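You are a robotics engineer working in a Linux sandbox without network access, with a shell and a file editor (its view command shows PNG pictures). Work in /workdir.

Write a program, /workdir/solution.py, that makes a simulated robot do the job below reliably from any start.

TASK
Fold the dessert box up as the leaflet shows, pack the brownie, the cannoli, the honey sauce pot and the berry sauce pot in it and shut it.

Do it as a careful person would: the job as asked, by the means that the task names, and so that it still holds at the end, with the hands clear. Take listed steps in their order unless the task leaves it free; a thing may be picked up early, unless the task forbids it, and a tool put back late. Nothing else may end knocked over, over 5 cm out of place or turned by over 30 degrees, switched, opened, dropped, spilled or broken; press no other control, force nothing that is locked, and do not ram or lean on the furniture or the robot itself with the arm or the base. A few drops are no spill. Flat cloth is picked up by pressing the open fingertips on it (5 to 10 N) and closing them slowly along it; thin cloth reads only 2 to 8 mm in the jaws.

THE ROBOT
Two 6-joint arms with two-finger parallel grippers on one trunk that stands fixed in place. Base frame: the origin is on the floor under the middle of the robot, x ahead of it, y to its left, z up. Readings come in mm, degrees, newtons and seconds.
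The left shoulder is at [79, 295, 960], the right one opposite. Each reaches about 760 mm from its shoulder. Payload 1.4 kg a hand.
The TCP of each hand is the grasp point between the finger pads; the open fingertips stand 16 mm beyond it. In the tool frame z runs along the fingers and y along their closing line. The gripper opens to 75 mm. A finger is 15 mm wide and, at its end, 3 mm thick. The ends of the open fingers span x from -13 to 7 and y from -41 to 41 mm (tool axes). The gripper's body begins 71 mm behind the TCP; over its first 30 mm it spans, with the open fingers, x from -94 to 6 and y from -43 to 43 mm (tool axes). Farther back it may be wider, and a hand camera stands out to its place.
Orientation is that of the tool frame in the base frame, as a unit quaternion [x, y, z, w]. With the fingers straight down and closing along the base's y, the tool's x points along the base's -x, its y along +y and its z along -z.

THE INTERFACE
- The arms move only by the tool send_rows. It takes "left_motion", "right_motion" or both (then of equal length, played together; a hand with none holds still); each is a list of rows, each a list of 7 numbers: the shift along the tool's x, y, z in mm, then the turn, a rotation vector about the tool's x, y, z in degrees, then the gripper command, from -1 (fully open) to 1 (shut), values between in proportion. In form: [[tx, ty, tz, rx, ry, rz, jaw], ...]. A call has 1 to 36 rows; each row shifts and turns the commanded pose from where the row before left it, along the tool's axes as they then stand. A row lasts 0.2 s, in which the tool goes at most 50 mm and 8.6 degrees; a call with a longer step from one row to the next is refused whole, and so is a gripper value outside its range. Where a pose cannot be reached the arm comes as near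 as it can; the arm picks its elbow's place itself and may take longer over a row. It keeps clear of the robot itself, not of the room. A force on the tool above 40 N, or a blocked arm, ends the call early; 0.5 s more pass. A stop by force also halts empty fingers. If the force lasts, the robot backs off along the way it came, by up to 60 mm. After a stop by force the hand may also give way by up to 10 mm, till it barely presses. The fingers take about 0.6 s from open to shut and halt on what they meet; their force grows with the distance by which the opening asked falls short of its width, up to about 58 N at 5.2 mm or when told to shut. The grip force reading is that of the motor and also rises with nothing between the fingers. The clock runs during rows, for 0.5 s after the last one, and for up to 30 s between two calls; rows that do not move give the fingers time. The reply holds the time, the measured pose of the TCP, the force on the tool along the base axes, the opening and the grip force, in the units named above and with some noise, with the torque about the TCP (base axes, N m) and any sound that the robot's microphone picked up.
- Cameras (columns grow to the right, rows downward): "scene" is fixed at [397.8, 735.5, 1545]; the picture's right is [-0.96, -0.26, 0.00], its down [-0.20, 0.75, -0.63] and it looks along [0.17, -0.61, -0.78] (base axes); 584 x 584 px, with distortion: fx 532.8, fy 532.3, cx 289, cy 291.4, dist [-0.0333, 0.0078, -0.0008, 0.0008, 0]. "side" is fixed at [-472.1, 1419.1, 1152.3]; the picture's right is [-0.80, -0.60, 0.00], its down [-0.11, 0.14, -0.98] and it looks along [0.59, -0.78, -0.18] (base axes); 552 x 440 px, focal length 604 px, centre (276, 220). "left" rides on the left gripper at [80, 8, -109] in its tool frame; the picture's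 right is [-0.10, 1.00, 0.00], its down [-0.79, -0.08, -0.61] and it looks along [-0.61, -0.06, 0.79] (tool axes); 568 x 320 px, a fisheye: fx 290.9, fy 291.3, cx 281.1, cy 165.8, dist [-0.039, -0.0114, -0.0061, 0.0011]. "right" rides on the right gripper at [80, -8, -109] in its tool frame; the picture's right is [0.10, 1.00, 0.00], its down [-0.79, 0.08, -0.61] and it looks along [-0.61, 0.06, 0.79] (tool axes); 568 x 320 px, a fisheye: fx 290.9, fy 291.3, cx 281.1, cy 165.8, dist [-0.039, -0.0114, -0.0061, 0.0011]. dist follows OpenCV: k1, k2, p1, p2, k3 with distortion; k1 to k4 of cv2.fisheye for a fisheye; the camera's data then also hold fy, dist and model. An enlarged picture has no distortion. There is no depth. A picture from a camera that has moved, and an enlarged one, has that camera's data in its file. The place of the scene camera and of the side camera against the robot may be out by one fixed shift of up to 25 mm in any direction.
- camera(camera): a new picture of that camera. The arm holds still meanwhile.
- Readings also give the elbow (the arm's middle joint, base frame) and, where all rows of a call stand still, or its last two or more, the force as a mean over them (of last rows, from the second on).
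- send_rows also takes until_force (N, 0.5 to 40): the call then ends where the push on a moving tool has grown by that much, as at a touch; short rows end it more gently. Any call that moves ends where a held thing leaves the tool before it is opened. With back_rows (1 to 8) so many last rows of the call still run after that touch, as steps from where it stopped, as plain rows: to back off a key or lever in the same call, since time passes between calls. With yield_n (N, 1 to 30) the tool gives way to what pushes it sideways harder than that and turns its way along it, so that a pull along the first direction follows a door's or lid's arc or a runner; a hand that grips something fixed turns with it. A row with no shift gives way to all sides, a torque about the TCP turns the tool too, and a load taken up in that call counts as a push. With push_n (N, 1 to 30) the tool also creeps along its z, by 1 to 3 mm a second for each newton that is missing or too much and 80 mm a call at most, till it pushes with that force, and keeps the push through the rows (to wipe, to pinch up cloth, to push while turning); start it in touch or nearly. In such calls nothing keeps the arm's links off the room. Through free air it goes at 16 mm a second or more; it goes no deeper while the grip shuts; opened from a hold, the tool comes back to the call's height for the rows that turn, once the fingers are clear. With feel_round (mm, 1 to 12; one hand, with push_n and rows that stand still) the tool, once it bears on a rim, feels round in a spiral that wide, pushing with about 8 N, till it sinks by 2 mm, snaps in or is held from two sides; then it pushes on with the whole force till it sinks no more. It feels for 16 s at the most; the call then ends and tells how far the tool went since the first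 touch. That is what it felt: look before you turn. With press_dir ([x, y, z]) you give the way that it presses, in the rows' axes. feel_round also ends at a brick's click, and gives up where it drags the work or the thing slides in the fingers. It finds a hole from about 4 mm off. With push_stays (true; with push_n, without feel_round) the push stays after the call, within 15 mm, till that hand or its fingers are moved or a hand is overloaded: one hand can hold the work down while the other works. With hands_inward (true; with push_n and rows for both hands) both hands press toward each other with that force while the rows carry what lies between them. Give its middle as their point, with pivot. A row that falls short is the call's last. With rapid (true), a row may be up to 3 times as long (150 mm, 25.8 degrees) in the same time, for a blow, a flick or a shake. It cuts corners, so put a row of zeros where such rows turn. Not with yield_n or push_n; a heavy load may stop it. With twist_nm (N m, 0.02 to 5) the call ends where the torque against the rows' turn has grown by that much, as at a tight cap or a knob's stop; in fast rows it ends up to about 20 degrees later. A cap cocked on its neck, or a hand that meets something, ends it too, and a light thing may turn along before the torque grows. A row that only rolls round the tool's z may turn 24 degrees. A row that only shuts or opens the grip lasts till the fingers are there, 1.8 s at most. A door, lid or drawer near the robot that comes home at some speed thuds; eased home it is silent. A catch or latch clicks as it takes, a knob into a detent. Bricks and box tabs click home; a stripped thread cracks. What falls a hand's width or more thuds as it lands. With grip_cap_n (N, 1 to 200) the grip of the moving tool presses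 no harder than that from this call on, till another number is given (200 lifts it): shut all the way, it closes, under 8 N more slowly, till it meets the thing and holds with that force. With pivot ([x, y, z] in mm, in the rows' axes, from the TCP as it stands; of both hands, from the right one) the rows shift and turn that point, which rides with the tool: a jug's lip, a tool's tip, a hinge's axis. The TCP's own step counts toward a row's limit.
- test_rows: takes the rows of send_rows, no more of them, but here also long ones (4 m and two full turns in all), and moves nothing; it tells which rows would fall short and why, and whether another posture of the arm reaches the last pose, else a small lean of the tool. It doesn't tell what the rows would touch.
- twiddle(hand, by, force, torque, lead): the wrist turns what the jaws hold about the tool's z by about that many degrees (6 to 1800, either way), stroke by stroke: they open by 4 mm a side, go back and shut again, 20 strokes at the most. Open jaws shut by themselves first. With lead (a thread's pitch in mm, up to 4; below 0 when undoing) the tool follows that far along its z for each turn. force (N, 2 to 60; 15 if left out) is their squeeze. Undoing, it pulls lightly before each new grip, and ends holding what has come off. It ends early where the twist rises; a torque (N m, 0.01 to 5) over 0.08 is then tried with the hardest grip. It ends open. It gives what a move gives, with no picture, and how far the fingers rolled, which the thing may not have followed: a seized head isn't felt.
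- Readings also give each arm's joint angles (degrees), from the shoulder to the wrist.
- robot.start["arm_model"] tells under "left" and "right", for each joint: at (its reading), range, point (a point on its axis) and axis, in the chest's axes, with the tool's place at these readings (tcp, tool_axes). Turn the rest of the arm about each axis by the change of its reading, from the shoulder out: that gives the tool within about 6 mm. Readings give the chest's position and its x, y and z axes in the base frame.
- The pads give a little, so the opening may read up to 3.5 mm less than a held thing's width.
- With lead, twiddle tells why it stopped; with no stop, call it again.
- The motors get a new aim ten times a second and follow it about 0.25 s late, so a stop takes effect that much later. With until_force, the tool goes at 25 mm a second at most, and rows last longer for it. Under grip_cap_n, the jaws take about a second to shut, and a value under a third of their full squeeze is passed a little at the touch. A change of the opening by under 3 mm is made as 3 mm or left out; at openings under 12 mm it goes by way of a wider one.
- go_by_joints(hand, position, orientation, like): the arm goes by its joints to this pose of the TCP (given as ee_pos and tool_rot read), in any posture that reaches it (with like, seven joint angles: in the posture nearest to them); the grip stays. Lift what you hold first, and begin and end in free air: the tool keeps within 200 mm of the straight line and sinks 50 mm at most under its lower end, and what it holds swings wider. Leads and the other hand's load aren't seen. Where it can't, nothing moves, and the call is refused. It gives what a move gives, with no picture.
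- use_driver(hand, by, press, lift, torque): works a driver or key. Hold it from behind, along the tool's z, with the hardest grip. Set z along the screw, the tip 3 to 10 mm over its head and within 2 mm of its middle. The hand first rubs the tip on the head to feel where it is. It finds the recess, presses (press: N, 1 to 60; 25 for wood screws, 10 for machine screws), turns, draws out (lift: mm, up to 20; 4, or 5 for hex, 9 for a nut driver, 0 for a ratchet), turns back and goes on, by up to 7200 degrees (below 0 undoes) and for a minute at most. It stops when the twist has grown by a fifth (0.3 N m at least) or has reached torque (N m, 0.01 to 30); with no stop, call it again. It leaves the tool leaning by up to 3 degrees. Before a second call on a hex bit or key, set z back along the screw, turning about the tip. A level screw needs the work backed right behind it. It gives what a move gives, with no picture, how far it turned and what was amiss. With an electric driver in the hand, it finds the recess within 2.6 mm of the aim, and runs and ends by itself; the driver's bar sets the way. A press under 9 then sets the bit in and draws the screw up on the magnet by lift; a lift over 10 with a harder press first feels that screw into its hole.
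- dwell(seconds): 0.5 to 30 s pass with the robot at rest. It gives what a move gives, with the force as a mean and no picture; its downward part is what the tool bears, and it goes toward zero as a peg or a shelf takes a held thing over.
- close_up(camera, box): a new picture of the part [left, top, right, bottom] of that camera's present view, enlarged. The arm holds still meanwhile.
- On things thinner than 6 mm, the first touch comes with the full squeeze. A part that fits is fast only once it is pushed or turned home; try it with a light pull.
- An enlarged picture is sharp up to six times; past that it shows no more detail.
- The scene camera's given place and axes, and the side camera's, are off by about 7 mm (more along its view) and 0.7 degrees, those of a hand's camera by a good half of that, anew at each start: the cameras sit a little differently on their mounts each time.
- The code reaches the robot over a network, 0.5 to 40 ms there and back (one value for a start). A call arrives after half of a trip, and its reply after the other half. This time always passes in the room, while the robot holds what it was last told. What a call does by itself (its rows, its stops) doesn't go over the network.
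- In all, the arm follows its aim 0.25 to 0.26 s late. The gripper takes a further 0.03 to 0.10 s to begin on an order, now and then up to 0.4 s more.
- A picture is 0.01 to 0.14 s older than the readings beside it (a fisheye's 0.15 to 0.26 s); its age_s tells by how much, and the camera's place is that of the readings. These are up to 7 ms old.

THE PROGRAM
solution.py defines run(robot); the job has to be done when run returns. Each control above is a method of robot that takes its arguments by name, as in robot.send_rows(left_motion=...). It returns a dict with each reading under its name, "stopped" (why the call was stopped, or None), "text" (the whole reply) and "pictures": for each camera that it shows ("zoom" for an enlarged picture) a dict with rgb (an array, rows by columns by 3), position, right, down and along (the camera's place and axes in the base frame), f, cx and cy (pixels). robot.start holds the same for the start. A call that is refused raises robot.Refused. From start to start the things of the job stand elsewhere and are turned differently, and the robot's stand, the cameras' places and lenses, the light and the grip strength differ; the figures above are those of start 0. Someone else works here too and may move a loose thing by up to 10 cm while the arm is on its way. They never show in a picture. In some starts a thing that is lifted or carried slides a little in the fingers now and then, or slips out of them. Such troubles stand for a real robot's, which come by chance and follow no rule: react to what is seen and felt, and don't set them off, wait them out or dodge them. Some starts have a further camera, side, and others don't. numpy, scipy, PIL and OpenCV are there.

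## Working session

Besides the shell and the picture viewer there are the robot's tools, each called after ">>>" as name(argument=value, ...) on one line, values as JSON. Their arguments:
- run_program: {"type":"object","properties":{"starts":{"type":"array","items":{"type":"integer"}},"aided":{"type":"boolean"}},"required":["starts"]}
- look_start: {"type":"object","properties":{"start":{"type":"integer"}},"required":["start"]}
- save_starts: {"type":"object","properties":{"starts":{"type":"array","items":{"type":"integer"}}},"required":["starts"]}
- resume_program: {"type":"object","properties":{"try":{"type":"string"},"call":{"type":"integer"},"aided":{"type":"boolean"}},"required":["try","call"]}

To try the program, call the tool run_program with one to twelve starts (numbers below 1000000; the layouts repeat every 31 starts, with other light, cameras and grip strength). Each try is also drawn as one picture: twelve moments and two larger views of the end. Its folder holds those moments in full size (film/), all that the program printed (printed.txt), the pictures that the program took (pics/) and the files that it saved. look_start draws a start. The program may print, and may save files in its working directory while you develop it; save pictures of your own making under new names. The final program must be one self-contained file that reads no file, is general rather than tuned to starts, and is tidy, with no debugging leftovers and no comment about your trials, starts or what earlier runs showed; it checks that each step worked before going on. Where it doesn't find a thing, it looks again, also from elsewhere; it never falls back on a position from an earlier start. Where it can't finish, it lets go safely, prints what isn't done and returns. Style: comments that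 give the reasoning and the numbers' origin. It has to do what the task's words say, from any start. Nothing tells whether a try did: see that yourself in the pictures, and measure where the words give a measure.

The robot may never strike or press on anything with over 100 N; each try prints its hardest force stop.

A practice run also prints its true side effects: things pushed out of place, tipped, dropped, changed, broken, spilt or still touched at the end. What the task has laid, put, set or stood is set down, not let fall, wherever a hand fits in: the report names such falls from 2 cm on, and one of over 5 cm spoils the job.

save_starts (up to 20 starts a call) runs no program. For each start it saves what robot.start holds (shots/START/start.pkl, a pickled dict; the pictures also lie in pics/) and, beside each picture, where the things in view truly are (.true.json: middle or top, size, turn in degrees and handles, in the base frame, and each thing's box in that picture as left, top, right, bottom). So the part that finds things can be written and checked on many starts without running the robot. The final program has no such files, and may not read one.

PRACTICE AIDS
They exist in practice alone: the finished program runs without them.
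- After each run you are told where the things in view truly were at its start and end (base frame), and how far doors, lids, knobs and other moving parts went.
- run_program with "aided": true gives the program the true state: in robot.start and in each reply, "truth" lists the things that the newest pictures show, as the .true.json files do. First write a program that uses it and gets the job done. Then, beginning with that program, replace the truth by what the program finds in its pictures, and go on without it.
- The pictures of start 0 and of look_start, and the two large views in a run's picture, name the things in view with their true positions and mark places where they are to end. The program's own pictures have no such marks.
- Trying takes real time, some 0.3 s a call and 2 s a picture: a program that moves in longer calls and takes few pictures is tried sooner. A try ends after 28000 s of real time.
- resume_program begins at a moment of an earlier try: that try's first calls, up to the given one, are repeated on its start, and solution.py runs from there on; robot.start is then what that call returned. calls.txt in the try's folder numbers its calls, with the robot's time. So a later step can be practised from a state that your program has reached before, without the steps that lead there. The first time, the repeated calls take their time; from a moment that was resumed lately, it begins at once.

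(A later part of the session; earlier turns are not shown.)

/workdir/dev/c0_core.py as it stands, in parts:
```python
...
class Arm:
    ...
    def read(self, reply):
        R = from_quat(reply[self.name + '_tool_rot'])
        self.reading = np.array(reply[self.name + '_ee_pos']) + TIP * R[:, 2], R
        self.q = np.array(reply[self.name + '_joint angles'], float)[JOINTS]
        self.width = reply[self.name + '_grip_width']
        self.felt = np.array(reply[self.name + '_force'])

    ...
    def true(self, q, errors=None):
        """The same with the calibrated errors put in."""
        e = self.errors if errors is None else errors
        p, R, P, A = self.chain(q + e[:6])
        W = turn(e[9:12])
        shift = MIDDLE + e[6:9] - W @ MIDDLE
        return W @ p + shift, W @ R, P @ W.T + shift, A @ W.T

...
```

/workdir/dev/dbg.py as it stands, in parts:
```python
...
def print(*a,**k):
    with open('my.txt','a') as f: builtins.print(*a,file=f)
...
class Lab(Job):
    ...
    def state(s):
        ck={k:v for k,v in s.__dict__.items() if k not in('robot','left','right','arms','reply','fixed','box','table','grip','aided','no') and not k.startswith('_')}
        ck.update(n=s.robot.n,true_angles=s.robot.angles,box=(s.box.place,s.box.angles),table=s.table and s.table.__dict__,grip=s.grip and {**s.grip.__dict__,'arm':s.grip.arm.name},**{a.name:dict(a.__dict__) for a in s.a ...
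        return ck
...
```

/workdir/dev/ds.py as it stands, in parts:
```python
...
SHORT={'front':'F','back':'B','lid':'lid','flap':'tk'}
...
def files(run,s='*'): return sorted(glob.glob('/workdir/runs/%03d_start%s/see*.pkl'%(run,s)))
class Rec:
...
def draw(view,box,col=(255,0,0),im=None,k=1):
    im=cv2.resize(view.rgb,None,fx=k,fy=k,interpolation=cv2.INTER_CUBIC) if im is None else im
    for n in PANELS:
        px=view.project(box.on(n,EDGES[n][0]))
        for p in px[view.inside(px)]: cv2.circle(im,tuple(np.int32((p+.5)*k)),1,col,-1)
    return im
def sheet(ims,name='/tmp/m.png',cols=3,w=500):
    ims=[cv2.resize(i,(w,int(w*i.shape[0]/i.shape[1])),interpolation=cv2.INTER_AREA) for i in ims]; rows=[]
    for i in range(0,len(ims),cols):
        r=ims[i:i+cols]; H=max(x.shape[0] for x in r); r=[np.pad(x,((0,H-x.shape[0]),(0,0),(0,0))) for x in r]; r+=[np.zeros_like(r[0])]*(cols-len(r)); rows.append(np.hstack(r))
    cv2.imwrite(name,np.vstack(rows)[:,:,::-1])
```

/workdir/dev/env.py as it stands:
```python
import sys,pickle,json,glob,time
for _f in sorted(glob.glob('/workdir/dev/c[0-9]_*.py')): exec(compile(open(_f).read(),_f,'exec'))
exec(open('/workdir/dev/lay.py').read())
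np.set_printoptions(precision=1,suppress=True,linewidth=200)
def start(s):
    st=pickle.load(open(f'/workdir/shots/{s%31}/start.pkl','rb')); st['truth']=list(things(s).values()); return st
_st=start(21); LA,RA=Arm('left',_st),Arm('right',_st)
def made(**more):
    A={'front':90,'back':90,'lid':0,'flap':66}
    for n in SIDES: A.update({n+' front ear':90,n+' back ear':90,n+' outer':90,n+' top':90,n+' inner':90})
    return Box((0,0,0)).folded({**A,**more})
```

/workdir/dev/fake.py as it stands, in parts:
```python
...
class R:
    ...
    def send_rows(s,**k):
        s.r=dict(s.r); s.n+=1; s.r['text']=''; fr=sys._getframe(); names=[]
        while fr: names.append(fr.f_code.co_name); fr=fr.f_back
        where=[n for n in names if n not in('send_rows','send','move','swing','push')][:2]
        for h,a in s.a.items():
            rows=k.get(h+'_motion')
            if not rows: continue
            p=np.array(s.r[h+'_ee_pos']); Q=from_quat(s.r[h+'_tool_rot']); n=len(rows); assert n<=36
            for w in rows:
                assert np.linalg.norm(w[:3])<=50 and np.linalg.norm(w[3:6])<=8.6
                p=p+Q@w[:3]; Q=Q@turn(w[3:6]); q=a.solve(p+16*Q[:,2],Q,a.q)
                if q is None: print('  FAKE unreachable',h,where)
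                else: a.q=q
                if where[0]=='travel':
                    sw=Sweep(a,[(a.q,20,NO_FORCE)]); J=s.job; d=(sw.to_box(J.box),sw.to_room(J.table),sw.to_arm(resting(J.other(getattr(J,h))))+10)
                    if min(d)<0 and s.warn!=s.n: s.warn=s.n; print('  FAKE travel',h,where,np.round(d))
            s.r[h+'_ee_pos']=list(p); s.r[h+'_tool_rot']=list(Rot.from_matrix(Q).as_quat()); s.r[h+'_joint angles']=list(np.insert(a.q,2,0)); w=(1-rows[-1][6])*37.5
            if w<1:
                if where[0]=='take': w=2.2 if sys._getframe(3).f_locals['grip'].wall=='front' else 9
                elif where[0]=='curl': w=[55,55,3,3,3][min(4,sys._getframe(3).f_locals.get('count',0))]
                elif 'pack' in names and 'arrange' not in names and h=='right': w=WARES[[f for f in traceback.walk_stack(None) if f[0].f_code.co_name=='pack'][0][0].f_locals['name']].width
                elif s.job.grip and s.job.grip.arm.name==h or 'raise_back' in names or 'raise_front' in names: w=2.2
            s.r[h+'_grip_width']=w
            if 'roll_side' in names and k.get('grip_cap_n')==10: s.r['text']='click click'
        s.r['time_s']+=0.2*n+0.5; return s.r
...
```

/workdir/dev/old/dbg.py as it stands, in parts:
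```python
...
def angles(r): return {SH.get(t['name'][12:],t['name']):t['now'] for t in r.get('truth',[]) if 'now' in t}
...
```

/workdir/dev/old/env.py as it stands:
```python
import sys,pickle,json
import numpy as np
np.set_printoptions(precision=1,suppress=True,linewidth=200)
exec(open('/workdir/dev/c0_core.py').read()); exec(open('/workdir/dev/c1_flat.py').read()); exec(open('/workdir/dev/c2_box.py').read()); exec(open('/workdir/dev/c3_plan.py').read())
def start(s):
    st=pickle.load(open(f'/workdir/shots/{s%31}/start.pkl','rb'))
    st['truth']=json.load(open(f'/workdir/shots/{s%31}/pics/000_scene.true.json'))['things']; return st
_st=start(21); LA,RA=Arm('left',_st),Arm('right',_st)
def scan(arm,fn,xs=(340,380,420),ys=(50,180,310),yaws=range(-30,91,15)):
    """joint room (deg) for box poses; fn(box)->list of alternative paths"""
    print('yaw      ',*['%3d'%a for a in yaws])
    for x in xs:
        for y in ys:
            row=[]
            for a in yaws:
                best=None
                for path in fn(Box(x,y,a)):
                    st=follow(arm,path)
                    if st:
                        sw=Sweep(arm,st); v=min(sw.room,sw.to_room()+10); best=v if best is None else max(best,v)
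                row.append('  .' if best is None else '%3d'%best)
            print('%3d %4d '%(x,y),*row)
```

```bash
cd /workdir; cat dev/c4_paths.py
```

```text
# ---------------------------------------------------------------- the paths of the fingers

# A crease yields from about 14 degrees on, at 0.1 (ears) to 0.3 N m (walls, lid). Held for 5 s or
# more, it springs back to about 0.55 of the angle, so a right angle takes bending to 160.
# Most paths come in parts, between which the readings are looked at. Points and forces are in
# the box frame; an option is a choice of posture that does not change what the card feels.

class Grip:
    """A pinch on the front wall, or on the finished right wall, by which the box is held and slid."""

    def __init__(self, arm, wall, side, along, at, height=30):
        self.arm, self.wall, self.side, self.along, self.at, self.height = arm, wall, side, along, at, height

    def pose(self, box, angle=90, press=0, lift=0):
        """With the front wall at `angle`; `lift` raises this wall, tipping the box on its far edge."""
        force = -press * Z
        if self.wall == 'front':
            W = rot(Y, angle - 90)
            R = W @ rot(X, self.along) @ astride(-X, 0, self.side)
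            p = np.array([-64, self.at, CARD / 2]) + W @ (self.height * Z)
            return box.pose(p + [128 - np.sqrt(128 ** 2 - lift ** 2), 0, lift], R, 0, None, force)
        # The moment moves the centre of pressure 60 mm in, or the left side would stand free.
        W, foot = rot(X, lift / 8), np.array([0, -104, 0])
        p = foot + W @ (np.array([self.at, -100, self.height]) - foot)
        R = W @ rot(Y, -self.along) @ astride(-Y, 0, -1)
        return box(p), box.R @ R, 0, np.r_[box.R @ force, box.R @ (-60 * press * X)]

    def approach(self, box):
        """Above the wall, astride it, and shut. A wall that leans out is taken more upright than it
        stands, so that the lower finger scoops it up."""
        angle = box.angles['front'] if self.wall == 'front' else 90
        shut = self.pose(box, min(90, angle + 24))
        p = self.pose(box, min(90, angle + 8))[0] if angle < 70 else self.pose(box, min(90, angle))[0]
        around = p, shut[1], 50 if angle < 70 else 38, NO_FORCE
        return [drawn_back(around, 65), around, shut]

    def locate(self, box):
        """The box where the hand says that it is."""
        p, R = self.arm.pose()
        normal = box.R[:, 0 if self.wall == 'front' else 1]
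        felt = R[:, 1] * np.sign(R[:, 1] @ normal)
        yaw = box.place[2] + (azimuth(felt) - azimuth(normal) + 180) % 360 - 180
        if self.wall == 'front':
            box = box.folded({'front': 90 - np.degrees(np.arcsin(felt[2]))})
        shift = p - self.pose(box.at((0, 0, yaw)), box.angles['front'])[0]
        return box.at((*shift[:2], yaw))


def grips(arm, wall):
    """Pinches that lean the hand away from the other one; the front wall's middle has a notch."""
    if wall == 'right':
        return [(abs(a - 35) / 10 + abs(x + 20) / 20, Grip(arm, wall, -1, a, x, 33))
                for a in (25, 35, 45) for x in (-15, -25, -35)]
    return [(abs(a - 25) / 10 + abs(y - 35) / 10, Grip(arm, wall, k, -arm.side * a, arm.side * y, 33))
            for k in (1, -1) for a in (0, 15, 25, 35, -15) for y in (35, 50, 65)]


def stroke(box, out, option, thumb, angle, gap, press=0, jaw=None):
    """One finger, the thumb, stands by a crease, and the other beyond the flat panel's edge. As the
    hand rolls about the thumb by `angle`, that finger takes the edge up with it. The hand also pulls
    a little inwards, which keeps the thumb from creeping onto the panel."""
    return box.pose(thumb, astride(out, -angle, *option), gap, -out, -press * (Z + 0.18 * out), jaw)


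def stroke_path(box, out, thumb, top, option):
    at = partial(stroke, box, out, option)
    return [at(thumb + 45 * Z, -3, 75), at(thumb, -3, 75, 20), at(thumb, top, 60, 20)]


def swing_parts(box, option):
    """Pinch the raised tuck flap and swing it up and over: lid and back wall follow as one plate."""
    def at(plate, flap, force=0, gap=0, shift=0):
        p = np.array([64 + shift, 40, CARD / 2]) + rot(-Y, plate) @ (189.5 * X) + rot(-Y, flap) @ (22 * X)
        return box.pose(p, astride(X, 90 - flap, *option), gap, None, rot(-Y, plate) @ (force * Z))
    now = box.angles['back']
    around = at(now, np.interp(now, [0, 20, 95], [90, 100, 148]), gap=66, shift=8)
    up = [at(a, np.interp(a, [0, 20, 95], [90, 100, 148]), 1.6) for a in (10, 20, 35, 50, 65, 80, 95) if a > now]
    return [[drawn_back(around, 60)], [around], [at(now, np.interp(now, [0, 20, 95], [90, 100, 148]))], up,
            [at(80, 140, 1), at(65, 128), at(52, 116)]]


def over_parts(box, option):
    """The leading finger of the open hand pushes that plate upright by its top, then slides down to
    the back wall and bends it over. It comes down late, so that the push never has over 3 N along
    the table: more would turn the blank about the holding finger."""
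    side, along, tilt = option
    R, hinge, now = rot(X, along) @ astride(X, tilt, side), np.array([64, 40, CARD / 2]), box.angles['back']

    def at(angle, radius, force=0, out=0, up=0):
        return box.pose(hinge + rot(-Y, angle) @ [radius, 0, -4 - out] + up * Z, R, 75, -X, rot(-Y, angle) @ (force * Z))

    def top(angle, force=0, out=0, up=-34):
        return box.pose(hinge + rot(-Y, angle) @ (190 * X) + [9 + out, 0, up], R, 75, -X, -force * X)
    start = min(now, 88)
    return [[top(start, 0, 27, 70)], [top(start, 0, 27), top(start, 1)],
            [top(a, 1.5) for a in (60, 75, 90) if a > start] + [at(100, 145, 1.5), at(108, 120, 1.7)],
            [at(120, 105, 2)], [at(134, 75, 3.5)], [at(143, 54, 7)], [at(157, 54, 9)], [at(157, 54, 9)],
            [at(135, 54, 4), at(110, 54, 1), at(95, 54, 0, 15), at(90, 60, 0, 35, 70)]]


def hold_path(box, option):
    """Press the card on the table with the shut fingers; partly along them, as the wrist is weak across them."""
    point, towards, tilt, roll = option
    point, R = np.array([*point, CARD]), leaning(towards, tilt, roll)
    return [box.pose(point + 45 * Z, R, 0), box.pose(point, R, 0, None, 18 * unit(0.4 * R[:, 2] - 0.6 * Z))]


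def ear_parts(box, arm, wall, option):
    """The shut fingers push an ear in, to 160 degrees: it comes to rest at 95 and creeps on to 82."""
    side, end, ear = arm.side, 1 if wall == 'back' else -1, '%s %s ear' % (arm.name, wall)
    first, last, tilt, roll, last_roll = option

    def at(angle, force, out=0, y=141):
        bent, t = box.folded({ear: angle, wall: min(box.angles[wall], 90)} if angle > 0 else {ear: angle}), np.clip(angle / 150, 0, 1)
        p = box.local(bent.on(ear, [end * 88, side * (134 if angle > 30 else y), -5 - out]))
        R = leaning(side * (first + t * (last - first)), tilt, side * (roll + t * (last_roll - roll)))
        return box.pose(p, R, 0, None, box.R.T @ bent.frame(ear)[0] @ (force * Z))
    # A back ear has been bent backwards, so the fingers begin beyond its whole length. In front,
    # their shanks lead their tips.
    behind, most = (at(0, 0, 66, 131), 160) if wall == 'back' else (at(0, 0, 20), 152)
    return [[drawn_back(behind, 55)], [behind], [at(0, 0, 15, 134), at(0, 0.5), at(25, 1)], [at(50, 1.2), at(75, 1.2)],
            [at(95, 1.2), at(115, 1.2)], [at(135, 1.5), at(most, 1.8)], [at(most, 1.8)],
            [at(130, 1), at(100, 0), at(75, 0), at(65, 0, 25)]]


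def sweep_parts(box, arm, option):
    """The shut fingers go under the side flap, lift it by its end and bend it over the ears. They
    follow the curve that the three creases take by themselves, or the flap would slide off them."""
    out, side = arm.side * Y, arm.side

    def at(z, y):
        return box.pose([-15, side * y, z], astride(out, 50, *option), 0)

    def on(outer, inner, tilt, radius=57, force=2.0):
        """On the inner wall; both angles are from the table."""
        W, V = rot(cross(out, Z), outer), rot(cross(out, Z), inner)
        p = np.array([-15, side * 103, CARD / 2]) + W @ (65 * out) + V @ (radius * out - 4 * Z)
        return box.pose(p, astride(out, tilt, *option), 0, None, V @ (force * Z))
    return [[at(30, 275)], [at(13, 262), at(11, 226)], [on(12, 17, 50, force=1)], [on(30, 36, 50, force=1.3)],
            [on(52, 58, 50, force=1), on(72, 83, 50, force=1.5)], [on(90, 112, 50), on(90, 135, 48, 54)],
            [on(90, 165, 42, 52, 2.5)], [on(90, 197, 36, 50, 3)],
            [on(88, 160, 42, 52, 1), on(70, 125, 46, 54, 0), at(125, 160), at(150, 200)]]


def roll_parts(box, arm, option):
    """The leading finger of the open hand rolls the inner wall over the ears and down, while the
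    trailing one keeps the outer wall upright; then the jaws shut on the double wall."""
    out, side, (along, first_along, x) = arm.side * Y, arm.side, option

    def on(outer, inner, tilt, gap=75, force=0.0, off=0, up=0):
        W, V = rot(cross(out, Z), outer), rot(cross(out, Z), inner)
        p = np.array([x, side * 103, CARD / 2 + up]) + W @ (65 * out) + V @ (52 * out - (6 + off) * Z)
        R = rot(Y, -np.interp(tilt, [0, 40], [along, first_along])) @ astride(out, tilt, side)
        return box.pose(p, R, gap, -out, V @ (force * Z))

    def at(z, tilt, gap, inward, down, t=1.0, jaw=None):
        """By the trailing finger. The hand lies flatter as it sinks, to bring its palm over the fold."""
        R = rot(Y, -np.interp(tilt, [3, 40], [along + t * (42 - along), first_along])) @ astride(out, tilt, side)
        return box.pose([x + t * (36 - x), side * 105, z], R, gap, out, [0, -side * inward, -down], jaw)
    if box.angles[arm.name + ' inner'] < 30:
        upright = [[on(68, 125, 40, force=1.5), on(86, 160, 38, force=2)], [on(90, 184, 24, 70, 2.5)]]
    else:       # once rolled, the inner wall no longer brings the outer one up: it would jam on the ears
        upright = [[on(68, 125, 40), at(44, 40, 66, 7, 0, 0)], [at(48, 22, 64, 7, 0, 0)]]
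    return [[on(45, 95, 40, off=20, up=30)], [on(45, 95, 40, off=10)], *upright,
            [at(55, 3, 58, 6, 2, 0), at(48, 0, 56, 6, 5, 0.2), at(42, -2, 52, 6, 6, 0.4), at(33, -3, 46, 6, 5, 0.7),
             at(22, -4, 38, 5, 3), at(16, -4, 32, 4, 1)],
            [at(15, -4, 20, 2, -1), at(15, -1, 9, 1, -3, jaw=0)]]


def palm(box, arm, y, force, tilt, gap, up=0):
    """With the fingers astride the double wall at y, the edge of the hand's body presses on its top."""
    R = rot(Y, -48) @ astride(arm.side * Y, tilt, arm.side)
    edge, force = R @ [6, 0, -87], force * unit(0.45 * R[:, 2] - 0.55 * Z)
    tips = np.array([40, arm.side * y - 0.5 * edge[1], 69 + up - edge[2]])
    return box(tips), box.R @ R, gap, np.r_[box.R @ force, box.R @ cross(edge, force)]


def lean_parts(box, option):
    """The shut fingers push the lid back to 32 degrees; it rests at about 18."""
    def at(lid, force=0.0, off=0):
        p = box.local(box.folded({'lid': lid, 'back': 90}).on('lid', [128 + 70, 66, CARD + 3 + off]))
        return box.pose(p, leaning(*option), 0, None, rot(-Y, lid) @ (force * X))
    return [[drawn_back(at(0, 0, 25), 50)], [at(0, 0, 15)], [at(0), at(-16, 3.5)], [at(-30, 4)], [at(-32, 4)],
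            [at(-18, 1), at(-8, 0, 15), drawn_back(at(0, 0, 25), 50)]]


def wing_parts(box, arm, option):
    """The far finger brings a wing round to the front, and the jaws pinch it flat on the lid: it
    comes to rest at about 102. The lid gives forward by 12 degrees on the way, and is held
    forward in the pinch, which takes out its backward lean."""
    side, name, (tilt, aside) = arm.side, arm.name + ' wing', option

    def at(wing, lid, gap, force=0.0, off=0, depth=42, height=58, turned=0.0, back=91, jaw=None):
        bent = box.folded({name: wing, 'lid': lid, 'back': back})
        p = box.local(bent.on(name, [128 + height, side * (92 + depth), -off]))
        R = rot(Z, -side * turned * aside) @ rot(X, -side * tilt) @ astride(-X, 0, -side)
        return box.pose(p, R, gap, -X, force * (box.R.T @ bent.frame(name)[0] @ Z), jaw)
    now, lid = min(box.angles[name], 0), box.angles['lid']
    rest, held = 0.75 * lid, np.clip(-lid, 0, 12)
    behind = at(now, lid, 50, off=32, turned=1, back=box.angles['back'] - 3)
    return [[drawn_back(behind, 60)], [behind], [at(now, lid, 50, 1, 8, turned=1), at(20, rest + 11, 50, 2.2, 6, turned=1)],
            [at(45, rest + 13, 50, 3.5, 4, turned=1)], [at(70, rest + 8, 54, 4.5, 3, turned=0.5), at(95, rest, 54, 5, 2)],
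            [at(115, rest - 2, 44, 5, 1, 38, 55), at(135, rest - 2, 32, 3, 0, 33, 52)],
            [at(155, rest, 20, 1, 0, 27, 48), at(178, rest, 6, 0, 0, 24, 46, jaw=0)],
            [at(178, held, 6, -0.4 * held, 0, 24, 46, jaw=0)],
            [at(150, 0, 45, 0, 0, 27, 46), at(120, 0, 65, 0, 0, 30, 46), at(100, 0, 70, 0, 8, 34, 46),
             at(95, 0, 70, 0, 55, 34, 46)]]


def on_flap(box, lid, flap, depth, off):
    """A point before the tuck flap's outer face, `depth` from its crease, in the box frame."""
    return box.local(box.folded({'lid': lid, 'flap': flap, 'back': 90}).on('flap', [254 + depth, 0, -off]))


def lower_parts(box, towards):
    """A fingertip at the root of the tuck flap brings the lid down to 68 degrees; it rests at 38.
    It pushes mostly towards the lid's hinge, which keeps it from sliding and the box in place."""
    def at(lid, flap, off=0, inward=0.0, onward=0.0):
        return box.pose(on_flap(box, lid, flap, 15, 4 + off), leaning(towards, 40), 0, None,
                        rot(-Y, lid + 8) @ [-onward, 0, -inward])
    lid, flap = box.angles['lid'], box.angles['flap']
    way = [(14, 74, 0, 4, 1.5), (26, 74, 0, 4, 2), (38, 74, 0, 4, 2), (50, 72, 0, 3.5, 2), (60, 72, 0, 3, 2), (68, 72, 0, 3, 2)]
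    return [[at(lid, flap, 40)], [at(lid, flap, 14)],
            [at(lid, flap), at(lid + 3, 70, 0, 3, 0.5)] + [at(*v) for v in way if v[0] > lid + 3],
            [at(60, 68, 0, 2, 1), at(48, 68, 0, 1, 0.5), at(42, 68, 8), at(35, 68, 30)]]


def back_stop(box, option, off=0, force=0.0, up=0):
    """The shut fingers stand behind the back wall, touching it at its middle."""
    R, balls = leaning(*option), hand_balls(0, -1)
    centres = np.array([65.4, 0, 42]) + balls[:, :3] @ R.T
    behind_wall = (centres[:, 2] - balls[:, 3] / 2 < 66) & (centres[:, 1] > -104)
    depth = np.where(behind_wall, 65.4 + balls[:, 3] - centres[:, 0], -99)
    first = depth.argmax()
    return box.pose([65.4 + depth[first] + off, -centres[first, 1] - 5, 42 + up], R, 0, None, -force * X)


def shut_parts(box, option):
    """The near pad folds the tuck flap under to 115 degrees, leads it in behind the front wall,
    and the far fingertip presses the lid home."""
    def hand(tilt):
        return rot(-Y, tilt) @ rot(X, option[1]) @ astride(-X, 0, option[0])

    def at(lid, flap, inward=0.0, onward=0.0, off=0, tilt=30):
        return box.pose(on_flap(box, lid, flap, 40, off), hand(tilt), 55, -X, rot(-Y, lid + 17) @ [-onward, 0, -inward])

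    def top(lid, force, up=0, tilt=12):
        return box.pose(np.array([64, 0, 65.4 + up]) + rot(-Y, lid) @ [3, 0, 75], hand(tilt), 75, X, -force * Z)
    lid, flap = box.angles['lid'], box.angles['flap']
    return [[at(lid, flap, off=55)], [at(lid, flap, off=16)], [at(lid, flap), at(lid, 80, 2.5)], [at(lid + 2, 98, 5)],
            [at(lid + 4, 115, 8)], [at(lid + 6, 115, 8, 0.5)], [at(56, 115, 8, 1)], [at(63, 115, 8, 1.5)],
            [at(69, 112, 7.5, 2, tilt=27)], [top(70, 3, tilt=17), top(72, 3)], [top(82, 6), top(90, 14)],
            [top(90, 0), top(90, 0, 60)]]


# ---------------------------------------------------------------- the things to pack

# Length, width and height, the squeeze (soft food dents from 7 N), and the place in the box. The
# two rows keep clear of where the wings and the tuck flap come down.
Ware = namedtuple('Ware', 'length width height squeeze slot')
WARES = {'brownie': Ware(50, 46, 20, 4, (30, 36)), 'cannoli': Ware(86, 27, 22, 4, (32, -36)),
         'honey sauce pot': Ware(44, 44, 21, 6, (-29, 35)), 'berry sauce pot': Ware(44, 44, 21, 6, (-29, -35))}


def clasp(foot, heading, tilt, lean, gap):
    """The fingers on both sides of a thing, their tips 5 to 8 mm above what it stands on. They
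    are tilted towards `heading`, across which they close, and lean to the left of it."""
    R = rot(Z, heading) @ rot(X, lean) @ leaning(0, tilt)
    return foot + (11.5 if lean else 13) * Z + 6.5 * R[:, 2], R, gap, NO_FORCE


def pack_path(box, name, tilt, gap):
    """In over the front wall and down to the thing's place. The hand's body is 100 mm deep, so it
    is tilted to stay off the lid. The cannoli comes down midway between the brownie and the wall."""
    x, y = WARES[name].slot
    if name == 'cannoli':
        way = [(0, y - 5, 74), (22, y - 5, 34), (x, y - 5, 9), (x, y, 0)]
        return [clasp(box(np.add(p, CARD * Z)), box.place[2] + 90, tilt, -20, gap) for p in way]
    way = ([(-5, 74, 36), (20, 34, 36), (x, 9, 36), (x, 0, 36)] if x > 0 else
           [(x + 4, 74, 26), (x + 2, 40, 21), (x, 9, 17), (x, 0, 17)])
    return [clasp(box([x, y, CARD + z]), box.place[2], tilt, 0, gap) for x, z, tilt in way]
```

```bash
cd /workdir; export OMP_NUM_THREADS=1 OPENBLAS_NUM_THREADS=1; sed -i "s/k.get('grip_cap_n')==10/k.get('grip_cap_n')==8/" dev/fake.py; cat dev/edit.py; mkdir -p /tmp/snap; cp dev/c[0-9]_*.py /tmp/snap/; (python3 dev/fake.py $(seq 0 30) > /tmp/fake_all.txt 2>&1 &) ; sleep 2; python3 - <<'E'
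exec(open('/workdir/dev/ds.py').read())
import collections
for s in (21,6,1,14,24,19,0,3,9,12,17,28):
    fs=files(68,s); c=collections.Counter()
    out=[]
    for f in fs:
        d=pickle.load(open(f,'rb')); c[d['kind']]+=1
    print(s,dict(c))
for f in files(68,0):
    r=Rec(f)
    if r.kind=='sense': print(r.tag,[v.name for v in r.views],[SHORT[c] for c in r.creases],r.state['grip'] and r.state['grip']['arm'],(r.true.place-r.prior.place).round(),' '.join('%s=%.0f/%.0f%s'%(SHORT[k],v,r.prior.angles[k],'?'*(r.age.get(k,99)>6)) for k,v in r.true.angles.items() if k!='floor' and abs(v-r.prior.angles[k])>6))
    else: print(r.tag,r.kind,[v.name for v in r.views],getattr(r,'name',''))
E
```

```text
import re
def sub(f,a,b,n=1):
    s=open('/workdir/dev/'+f).read(); assert s.count(a)>=1,(f,a); assert n!=1 or s.count(a)==1,(f,a,s.count(a)); open('/workdir/dev/'+f,'w').write(s.replace(a,b))
21 {'survey': 2, 'sense': 28}
6 {'survey': 2, 'sense': 29}
1 {'survey': 2, 'sense': 31}
14 {'survey': 2, 'sense': 24}
24 {'survey': 2, 'sense': 27}
19 {'survey': 2, 'sense': 20}
0 {'survey': 2, 'sense': 47, 'find': 5}
3 {'survey': 2, 'sense': 22}
9 {'survey': 2, 'sense': 26}
12 {'survey': 2, 'sense': 19}
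17 {'survey': 2, 'sense': 11}
28 {'survey': 2, 'sense': 35}
068/0:001 survey ['right', 'right', 'right', 'right', 'right', 'right'] 
068/0:002 survey ['left', 'left', 'left', 'left', 'left', 'left'] 
068/0:003 ['scene', 'side'] [] None [ 0.  0. -0.] 
068/0:004 ['left', 'scene', 'side'] ['F'] None [-2. -2.  0.] 
068/0:005 ['left', 'scene', 'side'] ['F'] None [-2.  0.  0.] 
068/0:006 ['left', 'scene', 'side'] ['F'] None [-5. -2.  1.] 
068/0:007 ['left', 'scene', 'side'] ['F'] None [21. 10.  0.] F=52/0
068/0:008 ['left', 'scene', 'side'] ['F'] None [ 7.  6. -0.] F=52/46
068/0:009 ['left', 'scene', 'side'] ['tk'] None [ 1.  3. -1.] tk=7/66
068/0:010 ['left', 'scene', 'side'] ['tk'] None [1. 4. 1.] 
068/0:011 ['left', 'scene', 'side', 'right'] ['B', 'tk'] None [-1. -6.  2.] F=44/52
068/0:012 ['left', 'right', 'scene', 'side'] ['B', 'lid', 'lbe', 'rbe'] None [ -4. -23.   8.] B=82/100 lbe=-1/-42 rbe=-1/-42 rw=-8/0
068/0:013 ['left', 'right', 'scene', 'side'] ['B', 'lid', 'lbe', 'rbe'] None [-4. -1. -1.] lid=-14/-0
068/0:014 ['left', 'scene', 'side'] ['F'] None [-7. -4.  1.] F=52/46 B=87/97
068/0:015 ['left', 'scene', 'side'] ['F'] None [ 1. -6. -0.] F=52/46
068/0:016 ['scene', 'side', 'left'] [] left [ 7. -6.  1.] F=82/90
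068/0:017 ['scene', 'side', 'left'] ['rO', 'rT', 'rI', 'rbe', 'rfe', 'B'] left [-1.  0. -1.] 
068/0:018 ['scene', 'side', 'left'] ['rO', 'rT', 'rI', 'rbe', 'rfe', 'B'] left [0. 1. 0.] 
068/0:019 ['scene', 'side', 'left'] ['rO', 'rT', 'rI', 'rbe', 'rfe', 'B'] left [-3. -0. -1.] B=90/82 lbe=-34/-42 rT=-0/52
068/0:020 ['scene', 'side', 'left'] [] left [0. 0. 0.] F=84/90
068/0:021 ['scene', 'side', 'left'] ['rO', 'rT', 'rI', 'rbe', 'rfe', 'B'] left [ 0. -2. -0.] rT=45/52
068/0:022 ['right', 'scene', 'side', 'left'] [] left [7. 3. 1.] 
068/0:023 ['right', 'scene', 'side', 'left'] ['rO', 'rT', 'rI', 'rbe', 'rfe', 'B'] left [4. 2. 1.] rI=64/2
068/0:024 ['right', 'scene', 'side', 'left'] ['rO', 'rT', 'rI', 'rbe', 'rfe', 'B'] left [ 1. -0. -1.] rO=86/51 rT=60/45 rI=73/64
068/0:025 ['right', 'scene', 'side', 'left'] ['rO', 'rT', 'rI', 'rbe', 'rfe', 'B'] left [3. 4. 1.] 
068/0:026 ['left', 'right', 'scene', 'side'] ['F'] None [ 1. -1.  0.] 
068/0:027 ['left', 'scene', 'side', 'right'] [] right [ 1. -0.  1.] 
068/0:028 ['left', 'scene', 'side', 'right'] ['lO', 'lT', 'lI', 'lbe', 'lfe', 'B'] right [-1. -4.  1.] lbe=103/92
068/0:029 ['left', 'scene', 'side', 'right'] ['lO', 'lT', 'lI', 'lbe', 'lfe', 'B'] right [0. 0. 0.] lfe=99/92
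068/0:030 ['left', 'scene', 'side', 'right'] ['lO', 'lT', 'lI', 'lbe', 'lfe', 'B'] right [ 2. -0. -0.] 
068/0:031 ['left', 'scene', 'side', 'right'] ['lO', 'lT', 'lI', 'lbe', 'lfe', 'B'] right [-2.  1.  1.] lfe=90/99 lbe=90/103 lO=84/48 lT=62/50 lI=35/9
068/0:032 ['left', 'scene', 'side', 'right'] [] right [-4. -2.  1.] 
068/0:033 ['left', 'scene', 'side', 'right'] ['lO', 'lT', 'lI', 'lbe', 'lfe', 'B'] right [-1. -6. -1.] lbe=97/90 lO=34/84
068/0:034 ['left', 'scene', 'side', 'right'] ['lO', 'lT', 'lI', 'lbe', 'lfe', 'B'] right [  1. -15.  -2.] 
068/0:035 ['right', 'scene', 'side'] ['F'] None [-7. -5.  2.] 
068/0:036 find ['right', 'scene'] brownie
068/0:037 find ['right', 'scene'] brownie
068/0:038 ['right', 'scene', 'side'] [] None [0. 0. 0.] 
068/0:039 find ['right', 'scene'] cannoli
068/0:040 ['right', 'scene', 'side'] [] None [ 1. -0.  0.] 
068/0:041 find ['right', 'scene'] honey sauce pot
068/0:042 ['right', 'scene', 'side'] [] None [0. 0. 0.] 
068/0:043 find ['right', 'scene'] berry sauce pot
068/0:044 ['right', 'scene', 'side'] [] None [0. 0. 0.] 
068/0:045 ['left', 'scene', 'side', 'right'] [] right [-1. -2.  0.] 
068/0:046 ['left', 'scene', 'side', 'right'] ['lw', 'lid'] right [-1. -3.  1.] lw=83/102
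068/0:047 ['left', 'scene', 'side', 'right'] ['lw', 'lid'] right [12. -4. -3.] 
068/0:048 ['left', 'right', 'scene', 'side'] ['F'] None [ 1. -0.  0.] lid=-8/0
068/0:049 ['left', 'scene', 'side'] ['F'] None [-1.  1.  1.] 
068/0:050 ['right', 'scene', 'side', 'left'] [] left [ 5. -0.  3.] 
068/0:051 ['right', 'scene', 'side', 'left'] ['rw', 'lid'] left [3. 2. 1.] 
068/0:052 ['left', 'scene', 'side'] ['F'] None [  5. -19.  -5.] lid=-7/0
068/0:053 ['left', 'scene', 'side'] ['lid', 'tk'] None [-6.  4.  2.] lid=45/38
068/0:054 ['left', 'right', 'scene', 'side'] ['lid', 'tk'] None [-8.  5. -8.] lw=102/92 rw=102/92
```

```bash
cd /workdir; export OMP_NUM_THREADS=1 OPENBLAS_NUM_THREADS=1; python3 - <<'E'
exec(open('/workdir/dev/ds.py').read())
ims=[]
for f in [files(68,0)[i] for i in (13,20,44)]:
    r=Rec(f)
    for v in r.views[:3]:
        ims.append(v.rgb); print(v.name,v.rgb.shape,v.f)
sheet(ims,cols=3,w=480)
E
```

```text
left (320, 568, 3) [290.9 291.3]
scene (584, 584, 3) [887.7 887.7]
side (440, 552, 3) [1471.1 1471.1]
scene (584, 584, 3) [884.1 884.1]
side (440, 552, 3) [1456.4 1456.4]
left (320, 568, 3) [290.9 291.3]
left (320, 568, 3) [290.9 291.3]
scene (584, 584, 3) [1156. 1156.]
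side (440, 552, 3) [1861.9 1861.9]
```

View /tmp/m.png

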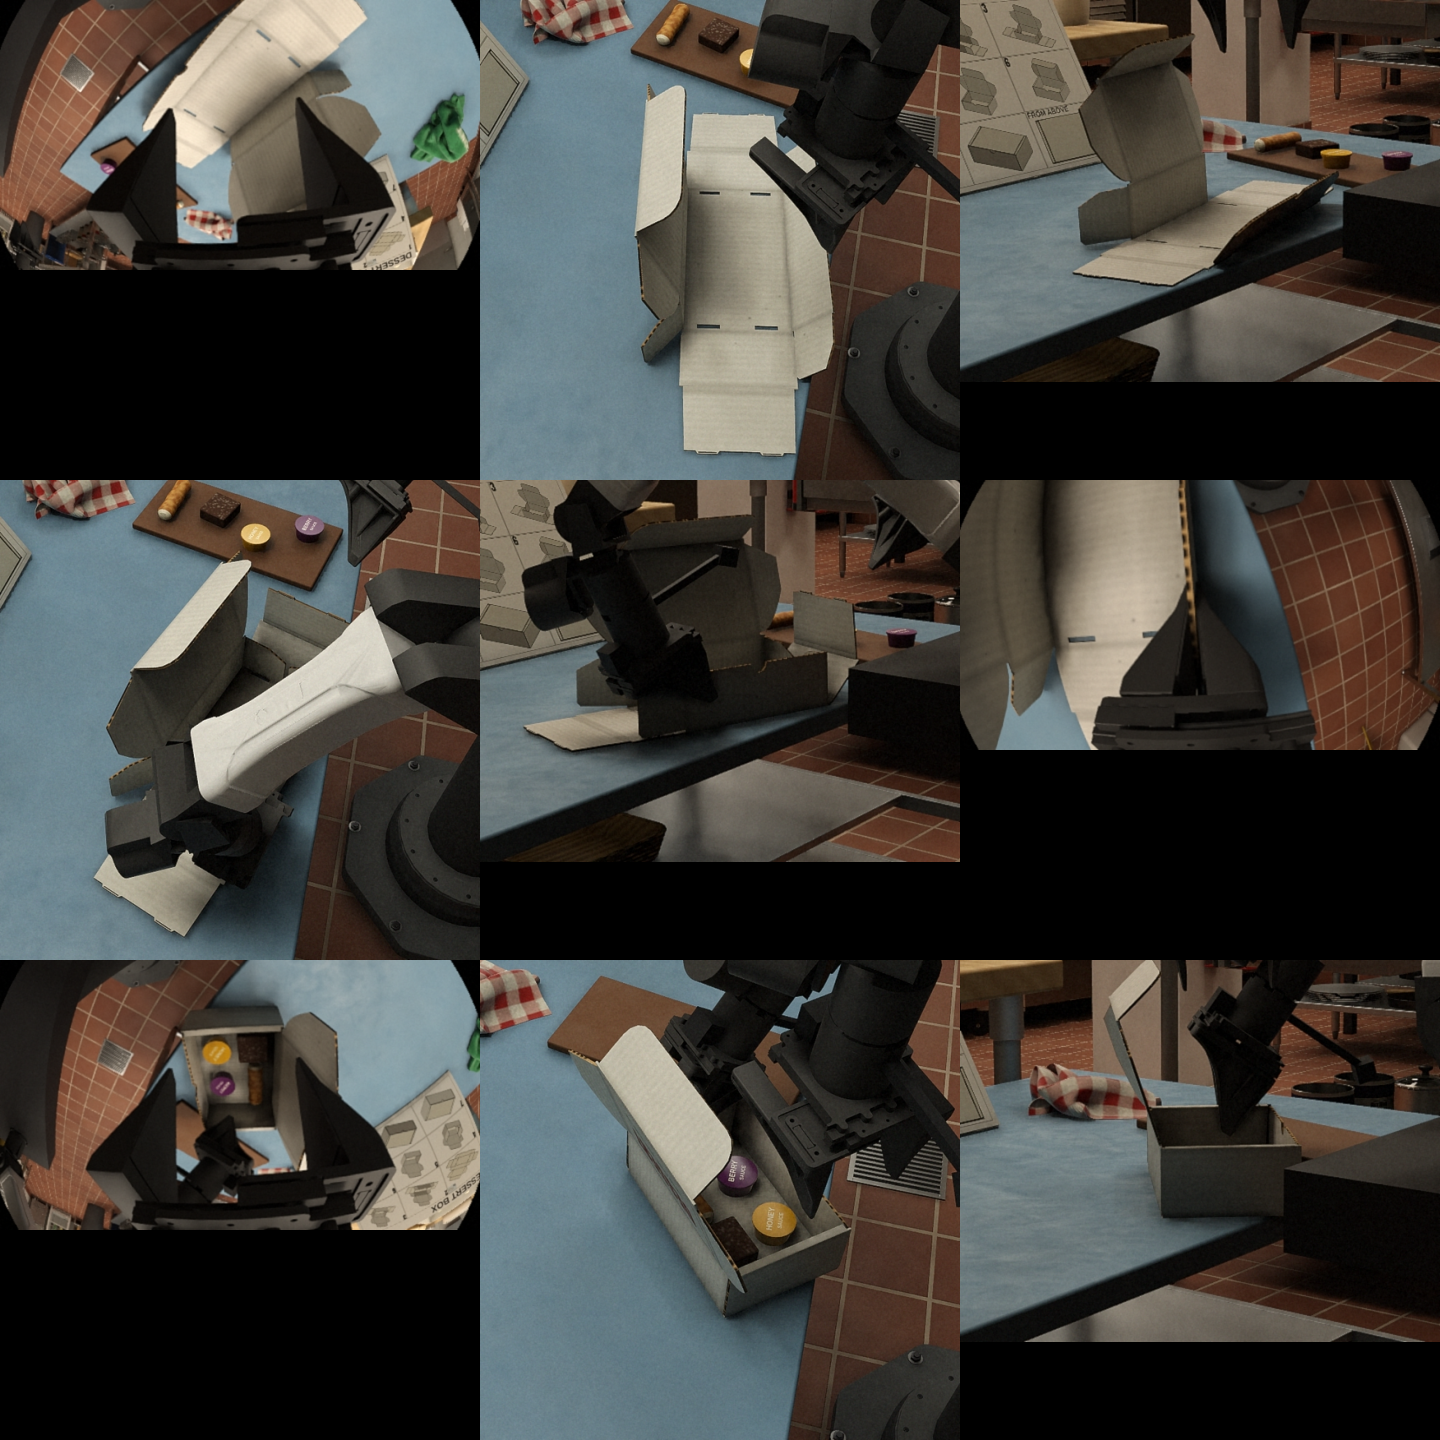

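```bash
cd /workdir; export OMP_NUM_THREADS=1 OPENBLAS_NUM_THREADS=1; python3 - <<'E'
exec(open('/workdir/dev/ds.py').read())
ims=[]
for f,idx in [(files(68,0)[52],(0,1,2)),(files(68,0)[53],(0,2,3)),(files(68,1)[18],(0,1,2)),(files(68,6)[20],(0,1,2))]:
    r=Rec(f)
    for i in idx:
        v=r.views[i]; ims.append(draw(v,r.true)); print(r.tag,v.name)
sheet(ims,cols=4,w=400)
E
cat /tmp/fake_all.txt
```

```text
068/0:053 left
068/0:053 scene
068/0:053 side
068/0:054 left
068/0:054 scene
068/0:054 side
068/1:019 right
068/1:019 scene
068/1:019 side
068/6:021 left
068/6:021 scene
068/6:021 side
0 632s 61cpu 136MB [raise_front -2] tf(430,166,50):-3/5 n22 L bw(430,166,50):-3/5 n8 [raise_back -3] rw(420,315,-4):14/44 n19 L L rw(410,150,5):11/32 n4 R pb(445,130,39):11/25 n7 R rw(435,110,-14):20/23 n3 L L ll(435,170,-20):11/35 n28
```

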